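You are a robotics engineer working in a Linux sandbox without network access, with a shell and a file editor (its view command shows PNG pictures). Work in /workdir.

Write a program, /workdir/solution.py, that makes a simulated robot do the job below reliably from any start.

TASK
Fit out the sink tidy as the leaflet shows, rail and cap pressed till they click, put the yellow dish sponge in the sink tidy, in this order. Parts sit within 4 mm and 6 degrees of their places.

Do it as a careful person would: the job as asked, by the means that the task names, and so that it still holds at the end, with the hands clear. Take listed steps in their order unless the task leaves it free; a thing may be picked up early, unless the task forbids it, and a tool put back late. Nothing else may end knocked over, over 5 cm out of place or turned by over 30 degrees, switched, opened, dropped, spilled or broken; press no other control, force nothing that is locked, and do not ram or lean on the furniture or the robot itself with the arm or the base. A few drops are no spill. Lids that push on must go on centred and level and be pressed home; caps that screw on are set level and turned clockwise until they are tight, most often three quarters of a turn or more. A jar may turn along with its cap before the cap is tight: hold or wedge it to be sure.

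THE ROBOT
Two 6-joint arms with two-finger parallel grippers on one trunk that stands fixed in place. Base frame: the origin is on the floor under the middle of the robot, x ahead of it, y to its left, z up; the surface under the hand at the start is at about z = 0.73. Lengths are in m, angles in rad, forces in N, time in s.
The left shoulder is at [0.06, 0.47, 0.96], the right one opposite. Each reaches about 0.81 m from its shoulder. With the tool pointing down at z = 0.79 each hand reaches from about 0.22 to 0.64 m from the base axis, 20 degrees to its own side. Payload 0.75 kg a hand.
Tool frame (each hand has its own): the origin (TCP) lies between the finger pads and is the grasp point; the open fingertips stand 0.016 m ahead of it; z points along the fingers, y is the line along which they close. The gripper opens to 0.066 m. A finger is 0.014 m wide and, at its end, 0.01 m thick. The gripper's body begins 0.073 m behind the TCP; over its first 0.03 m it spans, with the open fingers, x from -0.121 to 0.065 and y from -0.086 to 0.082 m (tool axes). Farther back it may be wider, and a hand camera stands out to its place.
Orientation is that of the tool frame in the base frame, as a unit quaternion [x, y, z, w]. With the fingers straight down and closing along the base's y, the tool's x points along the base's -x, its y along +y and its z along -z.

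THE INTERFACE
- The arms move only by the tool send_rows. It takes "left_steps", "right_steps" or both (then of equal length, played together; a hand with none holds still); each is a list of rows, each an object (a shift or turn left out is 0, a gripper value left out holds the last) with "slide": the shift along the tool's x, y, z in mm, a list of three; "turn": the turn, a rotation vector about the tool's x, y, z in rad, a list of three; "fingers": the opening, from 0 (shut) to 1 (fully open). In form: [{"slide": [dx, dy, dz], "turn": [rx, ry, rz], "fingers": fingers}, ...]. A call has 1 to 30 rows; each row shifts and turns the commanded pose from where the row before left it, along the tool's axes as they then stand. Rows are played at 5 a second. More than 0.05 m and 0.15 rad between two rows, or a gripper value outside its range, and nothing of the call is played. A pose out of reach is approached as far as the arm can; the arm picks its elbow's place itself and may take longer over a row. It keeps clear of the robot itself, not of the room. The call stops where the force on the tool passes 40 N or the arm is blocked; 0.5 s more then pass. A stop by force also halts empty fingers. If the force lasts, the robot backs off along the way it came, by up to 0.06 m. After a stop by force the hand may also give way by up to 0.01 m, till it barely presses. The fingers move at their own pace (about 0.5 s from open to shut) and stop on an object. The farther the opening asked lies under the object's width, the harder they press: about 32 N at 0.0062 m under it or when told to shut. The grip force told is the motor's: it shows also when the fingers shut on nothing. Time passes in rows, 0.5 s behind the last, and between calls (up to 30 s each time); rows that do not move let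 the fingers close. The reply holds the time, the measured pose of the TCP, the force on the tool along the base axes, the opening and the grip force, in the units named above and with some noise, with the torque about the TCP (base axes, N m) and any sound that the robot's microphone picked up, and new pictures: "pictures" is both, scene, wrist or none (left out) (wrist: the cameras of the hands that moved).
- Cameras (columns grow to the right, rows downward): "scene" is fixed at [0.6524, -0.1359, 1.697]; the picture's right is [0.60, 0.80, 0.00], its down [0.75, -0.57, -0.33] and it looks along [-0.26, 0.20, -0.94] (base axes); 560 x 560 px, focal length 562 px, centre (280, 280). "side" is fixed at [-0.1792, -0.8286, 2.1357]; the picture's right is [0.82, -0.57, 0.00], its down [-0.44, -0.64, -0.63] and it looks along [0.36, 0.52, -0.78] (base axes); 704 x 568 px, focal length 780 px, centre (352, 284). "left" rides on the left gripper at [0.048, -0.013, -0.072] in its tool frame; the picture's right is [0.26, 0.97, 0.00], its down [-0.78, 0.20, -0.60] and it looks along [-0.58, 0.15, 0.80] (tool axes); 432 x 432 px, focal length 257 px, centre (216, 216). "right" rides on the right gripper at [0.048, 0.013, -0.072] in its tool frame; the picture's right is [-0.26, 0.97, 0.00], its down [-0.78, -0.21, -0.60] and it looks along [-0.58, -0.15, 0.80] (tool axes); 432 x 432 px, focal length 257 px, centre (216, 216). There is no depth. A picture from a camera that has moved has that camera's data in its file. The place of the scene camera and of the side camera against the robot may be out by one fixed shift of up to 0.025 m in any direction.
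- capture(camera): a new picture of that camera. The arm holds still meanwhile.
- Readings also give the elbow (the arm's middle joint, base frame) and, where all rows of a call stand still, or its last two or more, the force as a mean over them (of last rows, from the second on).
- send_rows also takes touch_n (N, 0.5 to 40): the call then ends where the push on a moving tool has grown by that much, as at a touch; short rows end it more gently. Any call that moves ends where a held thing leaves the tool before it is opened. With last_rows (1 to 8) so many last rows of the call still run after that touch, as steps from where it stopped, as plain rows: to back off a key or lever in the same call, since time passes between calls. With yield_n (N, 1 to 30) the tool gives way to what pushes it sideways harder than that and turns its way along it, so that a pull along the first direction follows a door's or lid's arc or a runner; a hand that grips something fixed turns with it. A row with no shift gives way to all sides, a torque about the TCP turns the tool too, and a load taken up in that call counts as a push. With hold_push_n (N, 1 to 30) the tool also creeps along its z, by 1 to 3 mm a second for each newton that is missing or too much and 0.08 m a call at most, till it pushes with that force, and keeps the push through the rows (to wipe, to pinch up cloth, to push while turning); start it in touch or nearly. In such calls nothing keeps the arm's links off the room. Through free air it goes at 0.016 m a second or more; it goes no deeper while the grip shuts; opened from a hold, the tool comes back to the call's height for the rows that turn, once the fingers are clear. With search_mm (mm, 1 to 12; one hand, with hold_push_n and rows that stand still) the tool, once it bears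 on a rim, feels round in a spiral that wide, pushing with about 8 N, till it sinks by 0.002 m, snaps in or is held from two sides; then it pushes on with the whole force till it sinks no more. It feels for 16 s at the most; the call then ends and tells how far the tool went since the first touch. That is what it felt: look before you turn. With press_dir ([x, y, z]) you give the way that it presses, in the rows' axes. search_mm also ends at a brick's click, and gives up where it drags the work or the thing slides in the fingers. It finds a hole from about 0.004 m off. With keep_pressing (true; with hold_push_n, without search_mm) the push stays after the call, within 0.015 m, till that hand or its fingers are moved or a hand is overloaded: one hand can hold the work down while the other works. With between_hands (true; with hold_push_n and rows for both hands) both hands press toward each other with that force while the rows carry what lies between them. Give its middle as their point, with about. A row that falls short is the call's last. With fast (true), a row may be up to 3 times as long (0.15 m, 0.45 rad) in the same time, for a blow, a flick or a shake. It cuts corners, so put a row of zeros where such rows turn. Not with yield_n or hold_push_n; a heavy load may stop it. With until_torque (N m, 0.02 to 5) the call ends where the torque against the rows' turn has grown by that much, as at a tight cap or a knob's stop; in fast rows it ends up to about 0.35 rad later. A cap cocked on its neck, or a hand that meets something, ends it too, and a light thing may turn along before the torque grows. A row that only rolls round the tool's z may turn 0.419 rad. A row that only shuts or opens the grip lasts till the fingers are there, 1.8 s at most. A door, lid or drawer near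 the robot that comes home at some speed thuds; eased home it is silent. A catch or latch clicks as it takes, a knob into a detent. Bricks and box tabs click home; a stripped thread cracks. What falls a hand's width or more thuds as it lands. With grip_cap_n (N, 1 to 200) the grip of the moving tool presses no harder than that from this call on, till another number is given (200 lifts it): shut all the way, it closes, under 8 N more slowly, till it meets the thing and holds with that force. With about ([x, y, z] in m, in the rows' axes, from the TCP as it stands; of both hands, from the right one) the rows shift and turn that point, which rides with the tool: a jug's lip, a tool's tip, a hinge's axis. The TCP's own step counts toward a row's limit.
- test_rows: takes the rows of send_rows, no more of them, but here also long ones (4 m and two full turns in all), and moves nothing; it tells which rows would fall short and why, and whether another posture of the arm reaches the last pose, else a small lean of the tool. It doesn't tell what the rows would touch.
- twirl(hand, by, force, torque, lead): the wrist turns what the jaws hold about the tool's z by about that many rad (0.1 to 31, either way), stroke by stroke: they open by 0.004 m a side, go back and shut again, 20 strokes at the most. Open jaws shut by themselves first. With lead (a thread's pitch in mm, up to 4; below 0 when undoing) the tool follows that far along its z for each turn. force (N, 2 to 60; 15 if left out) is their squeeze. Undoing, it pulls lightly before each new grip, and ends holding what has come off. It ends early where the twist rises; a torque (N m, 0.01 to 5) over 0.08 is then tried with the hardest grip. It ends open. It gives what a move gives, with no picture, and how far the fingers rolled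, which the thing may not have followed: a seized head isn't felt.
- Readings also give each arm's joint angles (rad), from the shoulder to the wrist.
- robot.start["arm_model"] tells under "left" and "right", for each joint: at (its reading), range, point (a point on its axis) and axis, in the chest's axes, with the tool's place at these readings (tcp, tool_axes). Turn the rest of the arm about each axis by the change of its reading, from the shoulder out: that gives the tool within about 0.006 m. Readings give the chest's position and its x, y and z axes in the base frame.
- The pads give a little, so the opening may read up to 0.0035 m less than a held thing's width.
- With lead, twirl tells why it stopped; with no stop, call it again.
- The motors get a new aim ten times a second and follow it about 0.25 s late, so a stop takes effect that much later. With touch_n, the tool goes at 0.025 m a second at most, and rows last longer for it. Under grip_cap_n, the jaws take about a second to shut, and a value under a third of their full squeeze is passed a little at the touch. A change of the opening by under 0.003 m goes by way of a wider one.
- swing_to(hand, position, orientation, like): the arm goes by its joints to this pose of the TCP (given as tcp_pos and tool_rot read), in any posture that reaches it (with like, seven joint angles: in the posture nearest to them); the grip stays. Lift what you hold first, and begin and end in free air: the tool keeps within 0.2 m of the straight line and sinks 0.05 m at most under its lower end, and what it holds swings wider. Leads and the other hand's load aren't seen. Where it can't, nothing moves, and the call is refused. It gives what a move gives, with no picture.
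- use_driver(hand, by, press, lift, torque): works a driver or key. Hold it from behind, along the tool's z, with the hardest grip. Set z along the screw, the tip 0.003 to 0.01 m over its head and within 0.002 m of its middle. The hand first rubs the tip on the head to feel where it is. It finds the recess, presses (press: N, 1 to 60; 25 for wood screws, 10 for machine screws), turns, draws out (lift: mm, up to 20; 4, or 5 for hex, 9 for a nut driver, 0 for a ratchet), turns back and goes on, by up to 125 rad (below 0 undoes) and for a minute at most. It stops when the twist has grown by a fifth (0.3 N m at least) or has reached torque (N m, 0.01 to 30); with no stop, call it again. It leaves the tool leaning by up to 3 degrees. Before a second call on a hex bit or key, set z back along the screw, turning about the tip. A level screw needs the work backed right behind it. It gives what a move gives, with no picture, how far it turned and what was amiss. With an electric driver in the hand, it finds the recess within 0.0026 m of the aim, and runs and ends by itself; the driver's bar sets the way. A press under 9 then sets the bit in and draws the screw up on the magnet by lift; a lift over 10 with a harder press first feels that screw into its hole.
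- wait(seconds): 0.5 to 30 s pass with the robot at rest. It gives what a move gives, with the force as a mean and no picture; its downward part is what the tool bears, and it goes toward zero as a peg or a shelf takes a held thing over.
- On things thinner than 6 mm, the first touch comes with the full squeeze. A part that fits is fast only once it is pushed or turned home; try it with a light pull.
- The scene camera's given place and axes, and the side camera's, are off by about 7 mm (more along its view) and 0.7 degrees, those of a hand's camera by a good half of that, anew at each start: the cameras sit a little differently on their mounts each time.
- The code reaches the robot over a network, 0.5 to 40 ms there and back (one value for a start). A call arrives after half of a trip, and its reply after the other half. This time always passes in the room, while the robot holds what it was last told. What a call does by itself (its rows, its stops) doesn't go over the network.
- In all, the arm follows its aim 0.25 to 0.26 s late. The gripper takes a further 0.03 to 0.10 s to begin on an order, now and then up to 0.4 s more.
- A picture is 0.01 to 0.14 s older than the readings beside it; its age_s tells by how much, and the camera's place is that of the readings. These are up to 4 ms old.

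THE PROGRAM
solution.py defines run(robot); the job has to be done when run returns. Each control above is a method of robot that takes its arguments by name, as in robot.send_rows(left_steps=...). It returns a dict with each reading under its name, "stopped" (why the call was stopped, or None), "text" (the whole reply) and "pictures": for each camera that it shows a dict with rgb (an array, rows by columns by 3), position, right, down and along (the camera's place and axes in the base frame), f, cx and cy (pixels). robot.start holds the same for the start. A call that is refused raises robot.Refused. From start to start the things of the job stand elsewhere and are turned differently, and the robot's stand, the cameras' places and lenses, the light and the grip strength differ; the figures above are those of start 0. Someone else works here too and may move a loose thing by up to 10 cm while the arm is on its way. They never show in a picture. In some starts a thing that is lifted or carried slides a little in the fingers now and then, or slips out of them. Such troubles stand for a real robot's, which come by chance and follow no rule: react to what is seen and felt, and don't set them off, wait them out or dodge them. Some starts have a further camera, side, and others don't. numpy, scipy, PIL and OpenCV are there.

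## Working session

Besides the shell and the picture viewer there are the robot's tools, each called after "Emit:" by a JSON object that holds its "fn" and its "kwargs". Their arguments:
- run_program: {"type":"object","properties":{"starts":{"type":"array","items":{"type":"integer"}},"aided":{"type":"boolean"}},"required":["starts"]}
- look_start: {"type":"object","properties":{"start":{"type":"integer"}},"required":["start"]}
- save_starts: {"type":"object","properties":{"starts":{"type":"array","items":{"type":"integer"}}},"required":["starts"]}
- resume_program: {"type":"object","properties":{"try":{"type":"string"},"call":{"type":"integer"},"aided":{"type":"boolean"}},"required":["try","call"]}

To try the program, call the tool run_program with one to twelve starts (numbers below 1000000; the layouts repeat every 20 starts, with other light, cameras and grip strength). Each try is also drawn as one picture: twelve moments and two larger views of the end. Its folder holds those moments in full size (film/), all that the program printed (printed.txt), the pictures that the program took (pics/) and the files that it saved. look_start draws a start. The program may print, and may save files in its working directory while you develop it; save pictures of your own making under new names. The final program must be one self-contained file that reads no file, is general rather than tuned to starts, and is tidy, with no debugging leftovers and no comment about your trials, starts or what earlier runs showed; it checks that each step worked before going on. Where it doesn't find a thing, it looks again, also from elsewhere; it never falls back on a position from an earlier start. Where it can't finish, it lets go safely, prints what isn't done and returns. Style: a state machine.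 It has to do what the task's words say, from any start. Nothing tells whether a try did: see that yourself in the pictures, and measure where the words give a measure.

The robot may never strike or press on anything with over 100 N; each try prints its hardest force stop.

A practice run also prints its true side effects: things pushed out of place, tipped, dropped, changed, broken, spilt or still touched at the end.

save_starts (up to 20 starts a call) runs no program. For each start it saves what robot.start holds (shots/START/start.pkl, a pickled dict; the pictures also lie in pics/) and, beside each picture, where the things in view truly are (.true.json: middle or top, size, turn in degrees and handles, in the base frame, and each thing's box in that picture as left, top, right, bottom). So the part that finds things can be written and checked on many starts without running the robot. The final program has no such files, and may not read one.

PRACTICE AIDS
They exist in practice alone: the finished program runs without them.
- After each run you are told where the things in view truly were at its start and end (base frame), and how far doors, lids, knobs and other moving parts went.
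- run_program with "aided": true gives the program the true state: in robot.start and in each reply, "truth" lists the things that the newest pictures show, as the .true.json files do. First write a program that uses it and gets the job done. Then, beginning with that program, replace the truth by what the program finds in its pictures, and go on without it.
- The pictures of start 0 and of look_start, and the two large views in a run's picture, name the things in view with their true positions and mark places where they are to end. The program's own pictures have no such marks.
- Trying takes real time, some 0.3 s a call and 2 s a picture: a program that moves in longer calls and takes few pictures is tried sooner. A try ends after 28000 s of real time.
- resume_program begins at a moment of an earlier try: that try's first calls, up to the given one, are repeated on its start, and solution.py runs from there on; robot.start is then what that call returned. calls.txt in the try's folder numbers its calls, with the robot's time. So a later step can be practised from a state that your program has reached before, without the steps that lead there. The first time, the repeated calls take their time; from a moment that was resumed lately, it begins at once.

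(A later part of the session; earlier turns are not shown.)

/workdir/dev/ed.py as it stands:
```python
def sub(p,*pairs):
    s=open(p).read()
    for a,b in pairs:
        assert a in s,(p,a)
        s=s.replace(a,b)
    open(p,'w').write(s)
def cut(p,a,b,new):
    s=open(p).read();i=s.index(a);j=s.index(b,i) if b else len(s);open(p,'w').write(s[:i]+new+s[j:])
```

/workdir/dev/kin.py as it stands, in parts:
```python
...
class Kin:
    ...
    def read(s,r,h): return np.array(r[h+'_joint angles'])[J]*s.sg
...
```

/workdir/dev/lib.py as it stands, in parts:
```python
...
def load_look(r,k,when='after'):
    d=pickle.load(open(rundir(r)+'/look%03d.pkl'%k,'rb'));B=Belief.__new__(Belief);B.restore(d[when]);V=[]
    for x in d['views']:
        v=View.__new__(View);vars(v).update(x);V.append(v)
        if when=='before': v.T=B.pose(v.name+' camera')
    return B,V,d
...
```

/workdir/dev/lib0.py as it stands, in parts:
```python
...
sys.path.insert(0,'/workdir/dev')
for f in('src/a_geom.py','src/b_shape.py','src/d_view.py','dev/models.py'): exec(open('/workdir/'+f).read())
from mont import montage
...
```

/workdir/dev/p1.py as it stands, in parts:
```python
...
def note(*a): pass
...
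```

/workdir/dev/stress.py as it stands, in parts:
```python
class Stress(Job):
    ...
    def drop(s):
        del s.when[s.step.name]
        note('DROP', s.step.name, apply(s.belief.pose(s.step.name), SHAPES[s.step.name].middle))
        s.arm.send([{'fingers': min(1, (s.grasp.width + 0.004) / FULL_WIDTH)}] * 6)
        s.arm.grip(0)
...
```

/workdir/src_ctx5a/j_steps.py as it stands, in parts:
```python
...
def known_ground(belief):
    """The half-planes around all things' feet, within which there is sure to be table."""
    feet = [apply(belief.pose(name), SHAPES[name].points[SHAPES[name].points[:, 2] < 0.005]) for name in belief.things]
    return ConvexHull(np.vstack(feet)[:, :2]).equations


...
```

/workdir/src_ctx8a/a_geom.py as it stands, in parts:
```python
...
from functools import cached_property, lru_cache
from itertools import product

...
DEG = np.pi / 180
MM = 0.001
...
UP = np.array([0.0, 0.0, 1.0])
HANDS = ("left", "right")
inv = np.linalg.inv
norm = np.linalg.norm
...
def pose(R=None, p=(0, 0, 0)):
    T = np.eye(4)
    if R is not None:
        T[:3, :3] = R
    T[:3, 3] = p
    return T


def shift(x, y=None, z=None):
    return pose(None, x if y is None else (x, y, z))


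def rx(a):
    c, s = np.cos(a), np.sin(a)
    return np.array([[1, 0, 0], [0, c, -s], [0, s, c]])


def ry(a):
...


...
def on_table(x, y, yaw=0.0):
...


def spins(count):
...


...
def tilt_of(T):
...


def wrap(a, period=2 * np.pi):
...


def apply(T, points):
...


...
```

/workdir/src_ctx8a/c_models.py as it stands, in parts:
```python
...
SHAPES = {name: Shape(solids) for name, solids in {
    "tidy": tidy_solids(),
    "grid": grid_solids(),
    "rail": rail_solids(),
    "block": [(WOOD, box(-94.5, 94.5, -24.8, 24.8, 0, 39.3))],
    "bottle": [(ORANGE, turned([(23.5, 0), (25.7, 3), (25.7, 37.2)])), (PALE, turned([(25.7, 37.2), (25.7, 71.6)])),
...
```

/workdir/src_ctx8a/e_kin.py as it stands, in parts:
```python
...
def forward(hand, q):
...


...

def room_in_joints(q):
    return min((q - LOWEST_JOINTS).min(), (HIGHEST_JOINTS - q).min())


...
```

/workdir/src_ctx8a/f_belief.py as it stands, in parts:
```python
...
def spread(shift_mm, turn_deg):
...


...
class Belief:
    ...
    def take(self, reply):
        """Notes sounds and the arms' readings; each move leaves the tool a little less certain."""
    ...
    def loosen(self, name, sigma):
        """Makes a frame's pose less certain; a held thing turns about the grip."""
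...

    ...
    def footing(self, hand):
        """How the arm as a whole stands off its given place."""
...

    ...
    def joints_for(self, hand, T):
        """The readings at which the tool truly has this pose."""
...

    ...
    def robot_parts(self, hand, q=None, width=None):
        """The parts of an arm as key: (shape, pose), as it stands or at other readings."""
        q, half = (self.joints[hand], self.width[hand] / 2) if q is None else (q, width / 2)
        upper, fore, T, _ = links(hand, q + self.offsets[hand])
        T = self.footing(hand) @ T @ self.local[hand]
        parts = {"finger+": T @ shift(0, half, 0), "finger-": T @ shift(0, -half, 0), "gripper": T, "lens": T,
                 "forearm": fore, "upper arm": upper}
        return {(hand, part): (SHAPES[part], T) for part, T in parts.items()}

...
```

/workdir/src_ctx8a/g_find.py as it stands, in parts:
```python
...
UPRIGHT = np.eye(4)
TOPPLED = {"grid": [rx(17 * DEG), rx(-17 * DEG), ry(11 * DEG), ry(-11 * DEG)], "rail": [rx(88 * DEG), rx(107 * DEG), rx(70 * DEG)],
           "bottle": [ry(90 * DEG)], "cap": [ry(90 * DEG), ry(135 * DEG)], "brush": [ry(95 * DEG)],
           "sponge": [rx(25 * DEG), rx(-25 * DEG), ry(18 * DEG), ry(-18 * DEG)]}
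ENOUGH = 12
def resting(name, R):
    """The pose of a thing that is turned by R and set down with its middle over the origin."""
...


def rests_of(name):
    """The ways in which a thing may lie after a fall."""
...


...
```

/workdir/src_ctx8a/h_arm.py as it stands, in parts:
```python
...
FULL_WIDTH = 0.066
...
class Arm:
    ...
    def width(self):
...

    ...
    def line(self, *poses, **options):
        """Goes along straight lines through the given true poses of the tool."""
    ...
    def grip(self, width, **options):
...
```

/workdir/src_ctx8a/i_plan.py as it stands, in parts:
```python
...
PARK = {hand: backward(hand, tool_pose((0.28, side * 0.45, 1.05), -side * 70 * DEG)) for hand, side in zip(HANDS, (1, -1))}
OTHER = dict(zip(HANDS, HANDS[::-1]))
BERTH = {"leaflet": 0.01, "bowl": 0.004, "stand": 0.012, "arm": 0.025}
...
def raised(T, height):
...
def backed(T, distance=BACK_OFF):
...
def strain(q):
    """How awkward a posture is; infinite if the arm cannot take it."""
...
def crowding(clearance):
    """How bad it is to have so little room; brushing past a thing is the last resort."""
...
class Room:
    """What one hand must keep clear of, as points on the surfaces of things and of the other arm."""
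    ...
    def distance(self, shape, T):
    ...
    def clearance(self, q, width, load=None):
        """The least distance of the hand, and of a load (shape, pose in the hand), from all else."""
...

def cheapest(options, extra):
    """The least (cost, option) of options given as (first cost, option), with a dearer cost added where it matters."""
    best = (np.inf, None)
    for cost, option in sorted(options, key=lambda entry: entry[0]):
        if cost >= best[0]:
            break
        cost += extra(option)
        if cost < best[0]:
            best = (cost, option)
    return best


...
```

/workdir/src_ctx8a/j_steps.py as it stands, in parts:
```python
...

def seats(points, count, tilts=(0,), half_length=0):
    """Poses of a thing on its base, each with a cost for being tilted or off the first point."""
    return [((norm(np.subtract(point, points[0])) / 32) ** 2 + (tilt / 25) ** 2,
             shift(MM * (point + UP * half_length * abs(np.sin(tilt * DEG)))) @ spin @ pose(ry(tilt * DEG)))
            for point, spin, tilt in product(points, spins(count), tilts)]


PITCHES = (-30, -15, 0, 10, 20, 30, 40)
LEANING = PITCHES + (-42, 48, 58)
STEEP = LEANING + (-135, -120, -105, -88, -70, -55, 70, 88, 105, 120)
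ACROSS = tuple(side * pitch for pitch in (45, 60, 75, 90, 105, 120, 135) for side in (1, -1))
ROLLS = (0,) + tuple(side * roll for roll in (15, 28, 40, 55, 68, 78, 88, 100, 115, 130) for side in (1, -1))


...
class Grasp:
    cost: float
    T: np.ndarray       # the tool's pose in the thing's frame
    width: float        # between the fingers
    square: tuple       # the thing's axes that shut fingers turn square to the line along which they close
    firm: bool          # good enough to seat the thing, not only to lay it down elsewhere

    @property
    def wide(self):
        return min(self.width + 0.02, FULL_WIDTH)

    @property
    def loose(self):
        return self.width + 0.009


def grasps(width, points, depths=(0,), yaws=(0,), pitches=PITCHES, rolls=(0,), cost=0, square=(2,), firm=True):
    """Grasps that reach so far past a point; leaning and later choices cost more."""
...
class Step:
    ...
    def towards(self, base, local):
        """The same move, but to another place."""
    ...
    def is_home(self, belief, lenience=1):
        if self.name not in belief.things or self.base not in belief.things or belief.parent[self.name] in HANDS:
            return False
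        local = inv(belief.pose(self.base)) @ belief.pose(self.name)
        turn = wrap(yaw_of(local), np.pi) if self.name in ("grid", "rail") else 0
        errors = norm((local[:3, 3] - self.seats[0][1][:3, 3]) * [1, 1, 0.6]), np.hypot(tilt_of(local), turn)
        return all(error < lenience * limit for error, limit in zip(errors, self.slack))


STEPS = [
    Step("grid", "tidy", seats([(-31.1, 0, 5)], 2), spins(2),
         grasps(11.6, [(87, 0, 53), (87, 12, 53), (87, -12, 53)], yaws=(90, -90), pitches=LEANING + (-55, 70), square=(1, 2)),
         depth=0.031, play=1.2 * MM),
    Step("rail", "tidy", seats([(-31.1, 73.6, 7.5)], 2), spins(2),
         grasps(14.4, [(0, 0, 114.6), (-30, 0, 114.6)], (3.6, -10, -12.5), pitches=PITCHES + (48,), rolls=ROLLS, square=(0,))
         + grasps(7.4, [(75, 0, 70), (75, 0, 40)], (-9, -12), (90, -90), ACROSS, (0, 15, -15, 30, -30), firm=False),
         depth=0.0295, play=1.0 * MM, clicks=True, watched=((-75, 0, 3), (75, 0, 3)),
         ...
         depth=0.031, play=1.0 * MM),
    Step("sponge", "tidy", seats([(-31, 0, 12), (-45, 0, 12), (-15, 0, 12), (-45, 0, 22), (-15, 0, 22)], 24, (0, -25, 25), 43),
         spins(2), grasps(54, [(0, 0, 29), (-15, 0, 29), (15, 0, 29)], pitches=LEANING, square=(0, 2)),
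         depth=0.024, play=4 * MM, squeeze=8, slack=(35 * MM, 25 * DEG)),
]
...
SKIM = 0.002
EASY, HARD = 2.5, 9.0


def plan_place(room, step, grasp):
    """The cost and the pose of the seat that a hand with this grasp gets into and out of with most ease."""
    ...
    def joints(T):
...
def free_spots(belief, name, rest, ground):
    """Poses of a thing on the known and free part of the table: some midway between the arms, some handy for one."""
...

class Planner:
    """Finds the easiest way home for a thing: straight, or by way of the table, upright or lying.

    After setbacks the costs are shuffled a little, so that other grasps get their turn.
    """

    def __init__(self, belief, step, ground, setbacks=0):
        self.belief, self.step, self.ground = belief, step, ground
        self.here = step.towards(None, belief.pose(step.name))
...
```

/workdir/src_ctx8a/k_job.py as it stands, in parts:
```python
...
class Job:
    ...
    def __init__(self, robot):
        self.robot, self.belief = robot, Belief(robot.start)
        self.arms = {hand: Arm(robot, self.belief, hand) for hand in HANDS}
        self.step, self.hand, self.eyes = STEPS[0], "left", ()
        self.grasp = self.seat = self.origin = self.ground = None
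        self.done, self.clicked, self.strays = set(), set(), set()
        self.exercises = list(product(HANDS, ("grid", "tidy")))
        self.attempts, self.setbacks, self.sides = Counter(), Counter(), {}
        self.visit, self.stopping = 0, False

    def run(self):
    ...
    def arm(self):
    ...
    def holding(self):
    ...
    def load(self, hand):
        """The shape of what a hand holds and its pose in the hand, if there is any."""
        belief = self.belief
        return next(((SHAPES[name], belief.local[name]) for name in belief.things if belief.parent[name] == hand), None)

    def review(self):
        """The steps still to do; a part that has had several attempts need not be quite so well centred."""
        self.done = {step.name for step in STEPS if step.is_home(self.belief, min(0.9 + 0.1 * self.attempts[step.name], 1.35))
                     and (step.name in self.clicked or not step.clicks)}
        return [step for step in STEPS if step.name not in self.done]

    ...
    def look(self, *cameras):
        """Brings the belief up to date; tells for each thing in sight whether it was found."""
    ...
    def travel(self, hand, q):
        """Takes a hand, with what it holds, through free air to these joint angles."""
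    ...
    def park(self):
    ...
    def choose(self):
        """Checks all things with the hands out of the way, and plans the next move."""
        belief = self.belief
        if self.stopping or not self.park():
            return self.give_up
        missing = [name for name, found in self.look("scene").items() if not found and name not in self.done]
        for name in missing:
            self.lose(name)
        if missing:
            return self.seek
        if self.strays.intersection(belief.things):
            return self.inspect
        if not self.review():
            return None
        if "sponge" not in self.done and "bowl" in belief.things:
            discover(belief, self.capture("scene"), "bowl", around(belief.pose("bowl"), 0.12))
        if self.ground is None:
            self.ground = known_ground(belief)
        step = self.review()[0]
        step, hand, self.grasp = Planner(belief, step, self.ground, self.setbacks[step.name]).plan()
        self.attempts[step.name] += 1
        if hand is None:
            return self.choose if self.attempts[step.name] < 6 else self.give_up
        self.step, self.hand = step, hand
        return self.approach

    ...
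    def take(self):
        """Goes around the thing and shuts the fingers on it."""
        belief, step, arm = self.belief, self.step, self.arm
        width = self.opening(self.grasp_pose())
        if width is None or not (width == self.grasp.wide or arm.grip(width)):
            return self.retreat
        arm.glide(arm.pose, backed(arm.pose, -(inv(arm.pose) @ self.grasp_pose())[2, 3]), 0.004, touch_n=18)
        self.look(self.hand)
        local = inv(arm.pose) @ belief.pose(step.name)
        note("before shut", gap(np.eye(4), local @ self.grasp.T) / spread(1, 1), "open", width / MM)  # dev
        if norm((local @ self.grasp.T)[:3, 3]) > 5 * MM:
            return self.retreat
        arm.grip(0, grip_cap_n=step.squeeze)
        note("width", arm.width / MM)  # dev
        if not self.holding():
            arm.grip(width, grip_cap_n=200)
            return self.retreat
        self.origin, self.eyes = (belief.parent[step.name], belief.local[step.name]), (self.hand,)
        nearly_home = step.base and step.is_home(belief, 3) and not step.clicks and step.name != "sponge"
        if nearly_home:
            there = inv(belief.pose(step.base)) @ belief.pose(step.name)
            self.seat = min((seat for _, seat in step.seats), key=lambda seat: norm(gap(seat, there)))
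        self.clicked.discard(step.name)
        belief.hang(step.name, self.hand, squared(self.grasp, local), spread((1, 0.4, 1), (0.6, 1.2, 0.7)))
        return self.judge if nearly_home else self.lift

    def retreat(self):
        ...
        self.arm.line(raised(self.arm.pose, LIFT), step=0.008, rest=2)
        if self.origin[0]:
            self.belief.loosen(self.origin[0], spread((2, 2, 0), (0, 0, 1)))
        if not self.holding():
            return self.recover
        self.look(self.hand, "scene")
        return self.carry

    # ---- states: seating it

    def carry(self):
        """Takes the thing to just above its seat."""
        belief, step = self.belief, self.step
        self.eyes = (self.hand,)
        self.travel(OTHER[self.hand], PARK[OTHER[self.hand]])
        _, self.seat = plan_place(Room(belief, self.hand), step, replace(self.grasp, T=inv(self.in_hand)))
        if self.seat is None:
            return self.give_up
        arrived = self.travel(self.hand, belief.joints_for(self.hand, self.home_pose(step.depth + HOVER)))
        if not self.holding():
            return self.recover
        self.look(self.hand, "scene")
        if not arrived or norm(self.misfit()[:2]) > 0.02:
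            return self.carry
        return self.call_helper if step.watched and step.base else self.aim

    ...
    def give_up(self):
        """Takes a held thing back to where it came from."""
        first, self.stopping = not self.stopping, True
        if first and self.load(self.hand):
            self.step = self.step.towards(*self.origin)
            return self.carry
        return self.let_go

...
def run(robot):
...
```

```bash
cd /workdir && cat > /tmp/e1.py <<'E'
exec(open('/workdir/dev/ed.py').read())
sub('src/g_find.py',('''"sponge": [rx(25 * DEG), rx(-25 * DEG), ry(18 * DEG), ry(-18 * DEG)]}''','''"sponge": [rx(90 * DEG), rx(-90 * DEG), rx(25 * DEG), rx(-25 * DEG), ry(18 * DEG), ry(-18 * DEG)]}'''))
p='src/j_steps.py'
sub(p,
('''def seats(points, count, tilts=(0,), half_length=0):
    """Poses of a thing on its base, each with a cost for being tilted or off the first point."""
    return [((norm(np.subtract(point, points[0])) / 32) ** 2 + (tilt / 25) ** 2,
             shift(MM * (point + UP * half_length * abs(np.sin(tilt * DEG)))) @ spin @ pose(ry(tilt * DEG)))
            for point, spin, tilt in product(points, spins(count), tilts)]
''','''def seats(points, count, tilts=(0,), half_length=0, rests=(UPRIGHT,)):
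    """Poses of a thing on its base, each with a cost for being tilted or off the first point."""
    return [((norm(np.subtract(point, points[0])) / 32) ** 2 + (tilt / 25) ** 2,
             shift(MM * (point + UP * half_length * abs(np.sin(tilt * DEG)))) @ spin @ pose(ry(tilt * DEG)) @ rest)
            for point, spin, tilt, rest in product(points, spins(count), tilts, rests)]
'''),
('''        errors = norm((local[:3, 3] - self.seats[0][1][:3, 3]) * [1, 1, 0.6]), np.hypot(tilt_of(local), turn)
''','''        tilt = wrap(tilt_of(local), np.pi / 2) if self.name == "sponge" else tilt_of(local)
        errors = norm((local[:3, 3] - self.seats[0][1][:3, 3]) * [1, 1, 0.6]), np.hypot(tilt, turn)
'''),
('''    Step("sponge", "tidy", seats([(-31, 0, 12), (-45, 0, 12), (-15, 0, 12), (-45, 0, 22), (-15, 0, 22)], 24, (0, -25, 25), 43),
         spins(2), grasps(54, [(0, 0, 29), (-15, 0, 29), (15, 0, 29)], pitches=LEANING, square=(0, 2)),
''','''    Step("sponge", "tidy", seats([(-31, 0, 12), (-45, 0, 12), (-15, 0, 12), (-45, 0, 22), (-15, 0, 22)], 24, (0, -25, 25), 43,
                                 rests_of("sponge")[:3]), spins(2),
         grasps(54, [(0, 0, 29), (-15, 0, 29), (15, 0, 29)], pitches=LEANING, square=(0, 2))
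         + grasps(32, [(0, 0, 16), (-15, 0, 16), (15, 0, 16)], (-20,), (0, 180), LEANING, (90, -90), cost=-5, square=(0, 1)),
'''),
('''grasps(14.4, [(0, 0, 114.6), (-30, 0, 114.6)], (3.6, -10, -12.5), pitches=PITCHES + (48,), rolls=ROLLS, square=(0,))
         + grasps(7.4, [(75, 0, 70), (75, 0, 40)], (-9, -12), (90, -90), ACROSS, (0, 15, -15, 30, -30), firm=False),''',
'''grasps(14.4, ON_BAR[:2], (3.6, -10), pitches=PITCHES + (48,), rolls=both_ways(0, 15, 28, 40), square=(0,))
         + grasps(14.4, ON_BAR, (-4, -9, -12), pitches=both_ways(0, 20, 40), rolls=both_ways(55, 70, 88, 105, 120),
                  square=(0,), firm=False)
         + grasps(7.4, [(75, 0, 70), (75, 0, 40)], (0, -9, -12), (90, -90), both_ways(50, 70, 90, 110, 130), both_ways(0, 25),
                  cost=6, firm=False),'''),
('''ACROSS = tuple(side * pitch for pitch in (45, 60, 75, 90, 105, 120, 135) for side in (1, -1))
ROLLS = (0,) + tuple(side * roll for roll in (15, 28, 40, 55, 68, 78, 88, 100, 115, 130) for side in (1, -1))
''','''ON_BAR = [(0, 0, 114.6), (-30, 0, 114.6), (30, 0, 114.6)]


def both_ways(*angles):
    return sorted({side * angle for angle in angles for side in (1, -1)})
'''),
('''# good enough to seat the thing, not only to lay it down elsewhere''','''# good enough to seat the thing, not only to hand it over'''),
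('''EASY, HARD = 2.5, 9.0
''','''EASY, HARD, HAND_BACK = 2.5, 9.0, 25.0
'''))
cut(p,'class Planner:',None,'''def meeting_poses():
    """Tool poses of all kinds between the arms and above the things."""
    random = np.random.default_rng(0)
    turns = Rotation.from_quat(random.normal(size=(3000, 4))).as_matrix()
    return [pose(R, random.uniform((0.36, -0.1, 0.95), (0.48, 0.1, 1.02))) for R in turns]


class Planner:
    """Finds the easiest way home for a thing: straight, by way of the table, or from hand to hand.

    After setbacks the costs are shuffled a little, so that other grasps get their turn.
    """

    def __init__(self, belief, step, ground, setbacks=0):
        self.belief, self.step, self.ground = deepcopy(belief), step, ground
        self.belief.joints.update(PARK)
        self.here = step.towards(None, belief.pose(step.name))
        whims = np.random.default_rng(setbacks).uniform(0, 2 * np.clip(setbacks - 1, 0, 3), 2 * len(step.grasps))
        self.grasps = sorted(((grasp.cost + whim, grasp, hand) for whim, (grasp, hand) in zip(whims, product(step.grasps, HANDS))),
                             key=lambda entry: entry[0])
        rooms = {hand: Room(self.belief, hand, without=[step.name]) for hand in HANDS}
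        self.ease = lru_cache(None)(lambda hand, place, grasp: plan_place(rooms[hand], place, grasp))

    def move(self, places, limit):
        """The cost, hand and grasp of the easiest move between two places."""
        best = (np.inf, None, None)
        for cost, grasp, hand in self.grasps:
            for place in places:
                cost += self.ease(hand, place, grasp)[0] if cost < limit else np.inf
            if cost < limit:
                best, limit = (cost, hand, grasp), cost
        return best

    def detours(self, rest):
        """Pairs of a free spot on the table and a place to go on to from there, with what the rest of the way costs."""
        step = self.step
        for T in free_spots(self.belief, step.name, rest, self.ground) if step.name != "rail" else ():
            spot = step.towards(None, T)
            yield spot, step, 0.5
            if rest is not UPRIGHT:
                yield spot, step.towards(None, on_table(*T[:2, 3])), 3

    @cached_property
    def meetings(self):
        """For each hand, the (cost, tool pose) at which it best takes a thing from the other."""
        def cost(hand, T):
            return max(strain(self.belief.joints_for(hand, near)) for near in (T, backed(T)))
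        return {hand: sorted(((cost(hand, T), T) for T in meeting_poses()), key=lambda entry: entry[0])[:300] for hand in HANDS}

    def handover(self, giver, held):
        """The cost, the giver's joint angles and the taker's grasp for passing the thing to the other hand."""
        belief, step, taker, plans = deepcopy(self.belief), self.step, OTHER[giver], {}

        def tightness(meeting):
            q, T, grasp = meeting
            belief.joints[giver], belief.width[giver] = q, held.width
            room = Room(belief, taker, without=[step.name])
            least = min(room.clearance(belief.joints_for(taker, near), grasp.wide) for near in (T, backed(T)))
            return crowding(min(least, Room(belief, giver).clearance(q, held.width, (SHAPES[step.name], inv(held.T)))))

        def passing(grasp):
            options = []
            for (cost, T), spin in zip(self.meetings[taker], cycle(step.symmetry)):
                q = belief.joints_for(giver, T @ inv(spin @ grasp.T) @ held.T)
                options.append((cost + strain(q), (q, T, replace(grasp, T=spin @ grasp.T))))
            cost, plans[grasp] = cheapest(sorted(options, key=lambda entry: entry[0])[:6], tightness)
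            return cost
        cost, grasp = cheapest([(cost + min(self.ease(taker, step, grasp)[0], HAND_BACK), grasp)
                                for cost, grasp, hand in self.grasps if hand == taker], passing)
        return (cost, plans[grasp][0], plans[grasp][2]) if grasp else (cost, None, None)

    def plan(self):
        """The step, hand and grasp of the next move; no hand if there is none."""
        name, target = self.step.name, self.step
        least, hand, grasp = self.move((self.here, target), np.inf)
        note("direct", name, least, hand)  # dev
        ways = [(EASY, UPRIGHT)] + [(HARD, resting(name, TOPPLED[name][0]))] * int(tilt_of(self.belief.pose(name)) > 1)
        seating = self.move((target,), least)[0]
        for good_enough, rest in ways:
            for spot, onward, extra in self.detours(rest) if least > good_enough + seating or not hand else ():
                first = self.move((self.here, spot), least - extra)
                cost = first[0] + extra + self.move((onward, spot), least - extra - first[0])[0]
                if cost < least:
                    least, target, (hand, grasp) = cost, spot, first[1:]
                    note("detour", spot.seats[0][1][:2, 3], first[0], cost)  # dev
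        if not hand:
            picks = [(cost + self.ease(hand, self.here, grasp)[0], (hand, grasp)) for cost, grasp, hand in self.grasps]
            best = sorted(picks, key=lambda entry: entry[0])[:8]
            hand, grasp = cheapest(best, lambda pick: self.handover(*pick)[0])[1] or (None, None)
        if hand:
            held = self.ease(hand, self.here, grasp)[1]
            grasp = replace(grasp, T=inv(self.belief.pose(name)) @ held @ grasp.T)
        return target, hand, grasp
''')
sub('src/a_geom.py',('from itertools import product','from itertools import cycle, product'))
E
python3 /tmp/e1.py && cat > dev/p8.py <<'E'
# p8.py name run:look ... : handover plans
exec(open("/workdir/dev/p1.py").read().split("def one")[0])
def desc(g):
    return '%s w%.0f p%s z%s c%.1f'%('firm' if g.firm else 'soft',g.width/MM,(g.T[:3,3]/MM).round(0),g.T[:3,2].round(2),g.cost)
def one(a):
    r,k=a.split(':');B,V,d=load_look(r,int(k));t=time.time();name=sys.argv[1];step=[s for s in STEPS if s.name==name][0]
    G=known_ground(B);P=Planner(B,step,G);T=B.pose(name);o=[]
    mv,h,g=P.plan()
    o.append('%s mid %s up %s: %s %s %.0fs'%(a,apply(T,SHAPES[name].middle),T[:3,2],h,g and desc(g),time.time()-t))
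    for k in range(3):
        if h is None or (k==0 and P.ease(h,mv,g)[0]<np.inf): break
        c,q,g2=P.handover(h,g)
        if q is None: o.append('  none');break
        T=forward(h,q)@inv(g.T);o.append('   pass %.1f at %s up %s; %s seat %.1f %.0fs'%(c,T[:3,3],T[:3,2],desc(g2),P.ease(OTHER[h],step,g2)[0],time.time()-t))
        h,g=OTHER[h],g2
        if P.ease(h,step,g)[0]<np.inf: break
    print('\n'.join(o),flush=True)
if __name__=='__main__': Pool(2).map(one,sys.argv[2:],1)
E
timeout 550 ./py dev/p8.py rail 023_start41:29 023_start43:30 023_start44:28 023_start45:28 023_start46:32 023_start47:30 023_start48:29 023_start53:29; cat v/p1.txt | tail -8
```

```text
023_start43:30 mid [ 0.43 -0.02  0.76] up [ 0.64  0.69 -0.33]: left soft w7 p[75. -0. 40.] z[-0. -1. -0.] c11.4 13s
   pass 0.2 at [0.42 0.08 0.89] up [-0.53 -0.31  0.79]; firm w14 p[  0.   0. 111.] z[ 0.  0. -1.] c0.0 seat 0.0 13s
023_start41:29 mid [ 0.66 -0.03  0.75] up [-0.97 -0.02 -0.26]: right soft w7 p[75.  9. 78.] z[-0.   -0.77 -0.64] c8.7 10s
   pass 5.0 at [ 0.41 -0.09  0.84] up [-0.25 -0.19  0.95]; firm w14 p[-33.  -4. 123.] z[ 0.34  0.44 -0.83] c3.4 seat 0.2 17s
023_start44:28 mid [ 0.52 -0.    0.73] up [ 0.99 -0.13  0.05]: left soft w7 p[75. 11. 66.] z[-0.   -0.94  0.34] c13.5 6s
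   pass 1.1 at [0.49 0.02 0.95] up [-0.6  -0.61  0.52]; firm w14 p[ -2.   1. 112.] z[-0.5   0.22 -0.84] c0.6 seat 0.2 6s
023_start45:28 mid [0.61 0.07 0.74] up [ 0.95 -0.31  0.03]: left soft w7 p[75. 11. 36.] z[-0.   -0.94  0.34] c14.4 3s
   pass 2.9 at [0.44 0.14 0.96] up [ 0.52 -0.7   0.49]; firm w14 p[-28.  -1. 112.] z[ 0.64 -0.2  -0.74] c1.9 seat 1.0 3s
023_start46:32 mid [ 0.62 -0.18  0.75] up [ 0.78  0.56 -0.28]: right soft w7 p[75. -0. 40.] z[ 0.   -0.77  0.64] c15.2 9s
   pass 0.7 at [ 0.38 -0.17  0.97] up [-0.1   0.94  0.33]; firm w14 p[ -1.  -1. 111.] z[-0.34 -0.24 -0.91] c0.4 seat 0.2 9s
023_start48:29 mid [ 0.57 -0.16  0.74] up [-0.03  1.    0.03]: right soft w14 p[ 34.  11. 115.] z[-0.34 -0.94 -0.03] c8.4 304s
   pass 14.1 at [0.54 0.02 0.88] up [-0.71  0.47  0.52]; firm w14 p[-35.   2. 123.] z[ 0.5  -0.22 -0.84] c3.2 seat 0.0 311s
023_start47:30 mid [ 0.69 -0.19  0.73] up [-0.97 -0.25  0.04]: right soft w14 p[-30.  11. 119.] z[ 0.   -0.94 -0.34] c5.9 342s
   pass 4.5 at [ 0.4  -0.12  0.92] up [0.3  0.37 0.88]; firm w14 p[ 33.  -2. 124.] z[-0.34  0.24 -0.91] c3.0 seat 0.0 354s
023_start53:29 mid [0.52 0.14 0.76] up [-0.93  0.02 -0.38]: left soft w7 p[75.  8. 73.] z[-0.   -0.94 -0.34] c9.5 76s
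   pass 1.0 at [ 0.33 -0.02  0.88] up [ 0.36 -0.29  0.88]; firm w14 p[  1.  -0. 111.] z[ 0.26 -0.   -0.97] c0.1 seat 0.0 77s
11 34s 
13 41s 
14 53s bot r30[39,25]>l30[28,16] | bru r30[40,28]>l30[26,8]
16 27s 
15 55s 
17 72s bru r40[7,36]>r0[26,16]
18 95s 
19 85s bru r20[20,4]
```

```bash
cd /workdir && cat > /tmp/e2.py <<'E'
exec(open('/workdir/dev/ed.py').read())
p='src/j_steps.py'
cut(p,'    def handover(self, giver, held):','    def plan(self):','''    def handover(self, giver, held):
        """The cost, the giver's joint angles and the taker's grasp for passing the thing to the other hand."""
        step, taker, joints, postures = self.step, OTHER[giver], self.belief.joints_for, {}
        giving = np.vstack([apply(T, SHAPES[part].dots) for part, T in hand_parts(held.T, held.wide).items()])

        def tightness(meeting):
            return crowding(min(self.rooms[giver].clearance(meeting[0], held.wide, (SHAPES[step.name], inv(held.T))),
                                self.rooms[taker].clearance(joints(taker, meeting[1]), FULL_WIDTH)))

        def passing(grasp):
            apart = min(SHAPES[part].distance(apply(inv(T), giving)).min()
                        for near in (grasp.T, backed(grasp.T)) for part, T in hand_parts(near, grasp.wide).items())
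            if apart < BERTH["arm"]:
                return np.inf
            meetings = [(cost, joints(giver, T @ inv(grasp.T) @ held.T), T) for cost, T in self.meetings[taker]]
            cost, postures[grasp] = cheapest([(cost + strain(q), (q, T)) for cost, q, T in meetings], tightness)
            return cost + crowding(apart - BERTH["arm"] + 0.004)
        takes = [(cost + min(self.ease(taker, step, grasp)[0], HAND_BACK), replace(grasp, T=spin @ grasp.T))
                 for cost, grasp, hand in self.grasps if hand == taker for spin in spins(2)]
        cost, grasp = cheapest(takes, passing)
        return cost, grasp and postures[grasp][0], grasp

''')
sub(p,('''        rooms = {hand: Room(self.belief, hand, without=[step.name]) for hand in HANDS}
        self.ease = lru_cache(None)(lambda hand, place, grasp: plan_place(rooms[hand], place, grasp))''','''        self.rooms = {hand: Room(self.belief, hand, without=[step.name]) for hand in HANDS}
        self.ease = lru_cache(None)(lambda hand, place, grasp: plan_place(self.rooms[hand], place, grasp))'''),
('''        return {hand: sorted(((cost(hand, T), T) for T in meeting_poses()), key=lambda entry: entry[0])[:300] for hand in HANDS}''',
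'''        return {hand: by_cost((cost(hand, T), T) for T in meeting_poses())[:300] for hand in HANDS}'''),
('''        self.grasps = sorted(((grasp.cost + whim, grasp, hand) for whim, (grasp, hand) in zip(whims, product(step.grasps, HANDS))),
                             key=lambda entry: entry[0])''','''        self.grasps = by_cost((grasp.cost + whim, grasp, hand) for whim, (grasp, hand) in zip(whims, product(step.grasps, HANDS)))'''),
('''            picks = [(cost + self.ease(hand, self.here, grasp)[0], (hand, grasp)) for cost, grasp, hand in self.grasps]
            best = sorted(picks, key=lambda entry: entry[0])[:8]
            hand, grasp = cheapest(best, lambda pick: self.handover(*pick)[0])[1] or (None, None)''',
'''            picks = by_cost((cost + self.ease(hand, self.here, grasp)[0], (hand, grasp)) for cost, grasp, hand in self.grasps)
            hand, grasp = cheapest(picks[:8], lambda pick: self.handover(*pick)[0])[1] or (None, None)'''))
sub('src/a_geom.py',('from itertools import cycle, product','from itertools import product'))
sub('src/i_plan.py',('''def cheapest(options, extra):''','''def by_cost(options):
    return sorted(options, key=lambda option: option[0])


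def cheapest(options, extra):'''),('''sorted(options, key=lambda entry: entry[0]):''','''by_cost(options):'''))
sub('src/e_kin.py',('''def room_in_joints(q):''','''def hand_parts(T, width):
    return {"finger+": T @ shift(0, width / 2, 0), "finger-": T @ shift(0, -width / 2, 0), "gripper": T, "lens": T}


def room_in_joints(q):'''))
sub('src/f_belief.py',('''        q, half = (self.joints[hand], self.width[hand] / 2) if q is None else (q, width / 2)
''','''        q, width = (self.joints[hand], self.width[hand]) if q is None else (q, width)
'''),('''        T = self.footing(hand) @ T @ self.local[hand]
        parts = {"finger+": T @ shift(0, half, 0), "finger-": T @ shift(0, -half, 0), "gripper": T, "lens": T,
                 "forearm": fore, "upper arm": upper}
''','''        parts = {**hand_parts(self.footing(hand) @ T @ self.local[hand], width), "forearm": fore, "upper arm": upper}
'''))
p='src/k_job.py'
sub(p,
('''        self.grasp = self.seat = self.origin = self.ground = None
''','''        self.grasps, self.seat, self.origin, self.ground = {}, None, None, None
'''),
('''    @property
    def in_hand(self):''','''    @property
    def grasp(self):
        return self.grasps[self.hand]

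    @property
    def in_hand(self):'''),
('''    def review(self):''','''    def turn_to_holder(self):
        """Turns to the hand that holds something; tells whether there is one."""
        self.hand = next((hand for hand in HANDS if self.load(hand)), self.hand)
        return bool(self.load(self.hand))

    def planner(self, step):
        return Planner(self.belief, step, self.ground, self.setbacks[step.name])

    def review(self):'''),
('''        belief = self.belief
        if self.stopping or not self.park():
''','''        belief = self.belief
        if self.turn_to_holder():
            return self.carry
        if self.stopping or not self.park():
'''),
('''        step = self.review()[0]
        step, hand, self.grasp = Planner(belief, step, self.ground, self.setbacks[step.name]).plan()
''','''        step, hand, grasp = self.planner(self.review()[0]).plan()
'''),
('''        self.step, self.hand = step, hand
''','''        self.step, self.hand, self.grasps[hand] = step, hand, grasp
'''),
('''        self.origin, self.eyes = (belief.parent[step.name], belief.local[step.name]), (self.hand,)
''','''        handed, self.eyes = belief.parent[step.name] in HANDS, (self.hand,)
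        if not handed:
            self.origin = belief.parent[step.name], belief.local[step.name]
'''),
('''        return self.judge if nearly_home else self.lift
''','''        return self.hand_off if handed else self.judge if nearly_home else self.lift
'''),
('''    # ---- states: seating it
''','''    def offer(self):
        """Holds out a thing that this hand cannot seat, for the other hand to take."""
        _, q, grasp = self.planner(self.step).handover(self.hand, replace(self.grasp, T=inv(self.in_hand)))
        if q is None:
            return self.give_up
        self.travel(self.hand, q)
        if not self.holding():
            return self.recover
        self.belief.loosen(self.step.name, spread(1, 3))
        self.look(self.hand, "scene")
        self.hand = OTHER[self.hand]
        self.grasps[self.hand] = grasp
        return self.approach

    def hand_off(self):
        """Takes the first hand away from a thing that the second now holds."""
        giver = self.arms[OTHER[self.hand]]
        giver.grip(self.grasps[giver.hand].wide, grip_cap_n=200)
        giver.line(backed(giver.pose), step=0.01, learn=False)
        if not self.holding():
            return self.recover
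        self.belief.loosen(self.step.name, spread((1, 0, 1), 2))
        self.look(*HANDS, "scene")
        return self.carry

    # ---- states: seating it
'''),
('''        if self.seat is None:
            return self.give_up
''','''        if self.seat is None:
            return self.give_up if self.stopping else self.offer
'''),
('''        if first and self.load(self.hand):
''','''        if self.turn_to_holder() and first:
'''))
E
python3 /tmp/e2.py; timeout 550 ./py dev/p8.py rail 023_start41:29 023_start43:30 023_start44:28 023_start45:28 023_start46:32 023_start47:30 023_start48:29 023_start53:29
```

```text
023_start41:29 mid [ 0.66 -0.03  0.75] up [-0.97 -0.02 -0.26]: right soft w7 p[75.  9. 78.] z[-0.   -0.77 -0.64] c8.7 2s
   pass 2.7 at [ 0.44 -0.1   0.87] up [-0.22  0.04  0.97]; firm w14 p[-28.   1. 112.] z[ 0.5   0.41 -0.76] c2.0 seat 0.2 2s
023_start44:28 mid [ 0.52 -0.    0.73] up [ 0.99 -0.13  0.05]: left soft w7 p[75. 11. 66.] z[-0.   -0.94  0.34] c13.5 3s
   pass 1.1 at [ 0.39 -0.01  0.94] up [-0.07 -0.88  0.46]; firm w14 p[ -2.   1. 112.] z[-0.5   0.22 -0.84] c0.6 seat 0.2 3s
023_start45:28 mid [0.61 0.07 0.74] up [ 0.95 -0.31  0.03]: left soft w7 p[75. 11. 36.] z[-0.   -0.94  0.34] c14.4 1s
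   pass 2.9 at [0.43 0.18 0.93] up [ 0.39 -0.87  0.31]; firm w14 p[-28.  -1. 112.] z[ 0.64 -0.2  -0.74] c1.9 seat 1.0 1s
023_start43:30 mid [ 0.43 -0.02  0.76] up [ 0.64  0.69 -0.33]: left soft w7 p[75. -0. 40.] z[-0. -1. -0.] c11.4 6s
   pass 0.1 at [0.48 0.12 0.93] up [-0.2  -0.7   0.68]; firm w14 p[  0.   0. 111.] z[ 0.  0. -1.] c0.0 seat 0.0 7s
023_start46:32 mid [ 0.62 -0.18  0.75] up [ 0.78  0.56 -0.28]: right soft w7 p[75.  8. 37.] z[ 0.   -0.94  0.34] c14.0 3s
   pass 0.9 at [ 0.43 -0.03  0.97] up [ 0.08  1.   -0.02]; firm w14 p[  1.   1. 111.] z[ 0.34  0.24 -0.91] c0.4 seat 0.2 4s
023_start48:29 mid [ 0.57 -0.16  0.74] up [-0.03  1.    0.03]: right soft w14 p[ 34.  11. 115.] z[-0.34 -0.94 -0.03] c8.4 8s
   pass 1.4 at [ 0.41 -0.11  0.85] up [-0.45  0.08  0.89]; firm w14 p[-29.   1. 111.] z[ 0.17  0.25 -0.95] c1.1 seat 0.1 9s
023_start47:30 mid [ 0.69 -0.19  0.73] up [-0.97 -0.25  0.04]: right soft w14 p[-30.  11. 119.] z[ 0.   -0.94 -0.34] c5.9 13s
   pass 2.5 at [ 0.42 -0.08  0.93] up [0.29 0.29 0.91]; firm w14 p[ 29.   2. 112.] z[-0.34  0.44 -0.83] c1.7 seat 0.0 13s
023_start53:29 mid [0.52 0.14 0.76] up [-0.93  0.02 -0.38]: left soft w7 p[75. -0. 70.] z[-0.   -0.94 -0.34] c8.4 7s
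   pass 1.2 at [0.43 0.15 0.92] up [-0.25 -0.55  0.79]; firm w14 p[  1.   0. 111.] z[ 0.34  0.   -0.94] c0.2 seat 0.0 7s
```

```bash
cd /workdir && cat > dev/stress2.py <<'E'
class Stress2(Stress):
    WHICH = ('rail',)
    def __init__(s, robot):
        super().__init__(robot)
        s.abandoned = {'bottle', 'cap', 'brush'}
        s.when['rail'] = 'carry' if s.rng.random() < 0.7 else 'lift'
        s.edge = True
    def carry(s):
        if s.step.name == 'sponge' and s.edge:
            s.edge = False
            B = s.belief; best = []
            for T in free_spots(B, 'sponge', UPRIGHT, s.ground):
                for roll in (60, -60):
                    goal = raised(T, 0.055) @ pose(rx(roll * DEG)) @ inv(s.in_hand)
                    q = B.joints_for(s.hand, goal)
                    if strain(q) < np.inf: best.append((strain(q) + crowding(Room(B, s.hand).clearance(q, 0.066, s.load(s.hand))) + s.rng.random(), q))
            if best and by_cost(best)[0][0] < np.inf and s.travel(s.hand, by_cost(best)[0][1]):
                s.when['sponge'] = 'x'; s.arm.grip(0.066); s.drop()
                return s.recover
        return super().carry()
def plain_run(robot): Stress2(robot).run()
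E
./build dev dev/stress.py dev/stress2.py
```

```text
2092 lines
```

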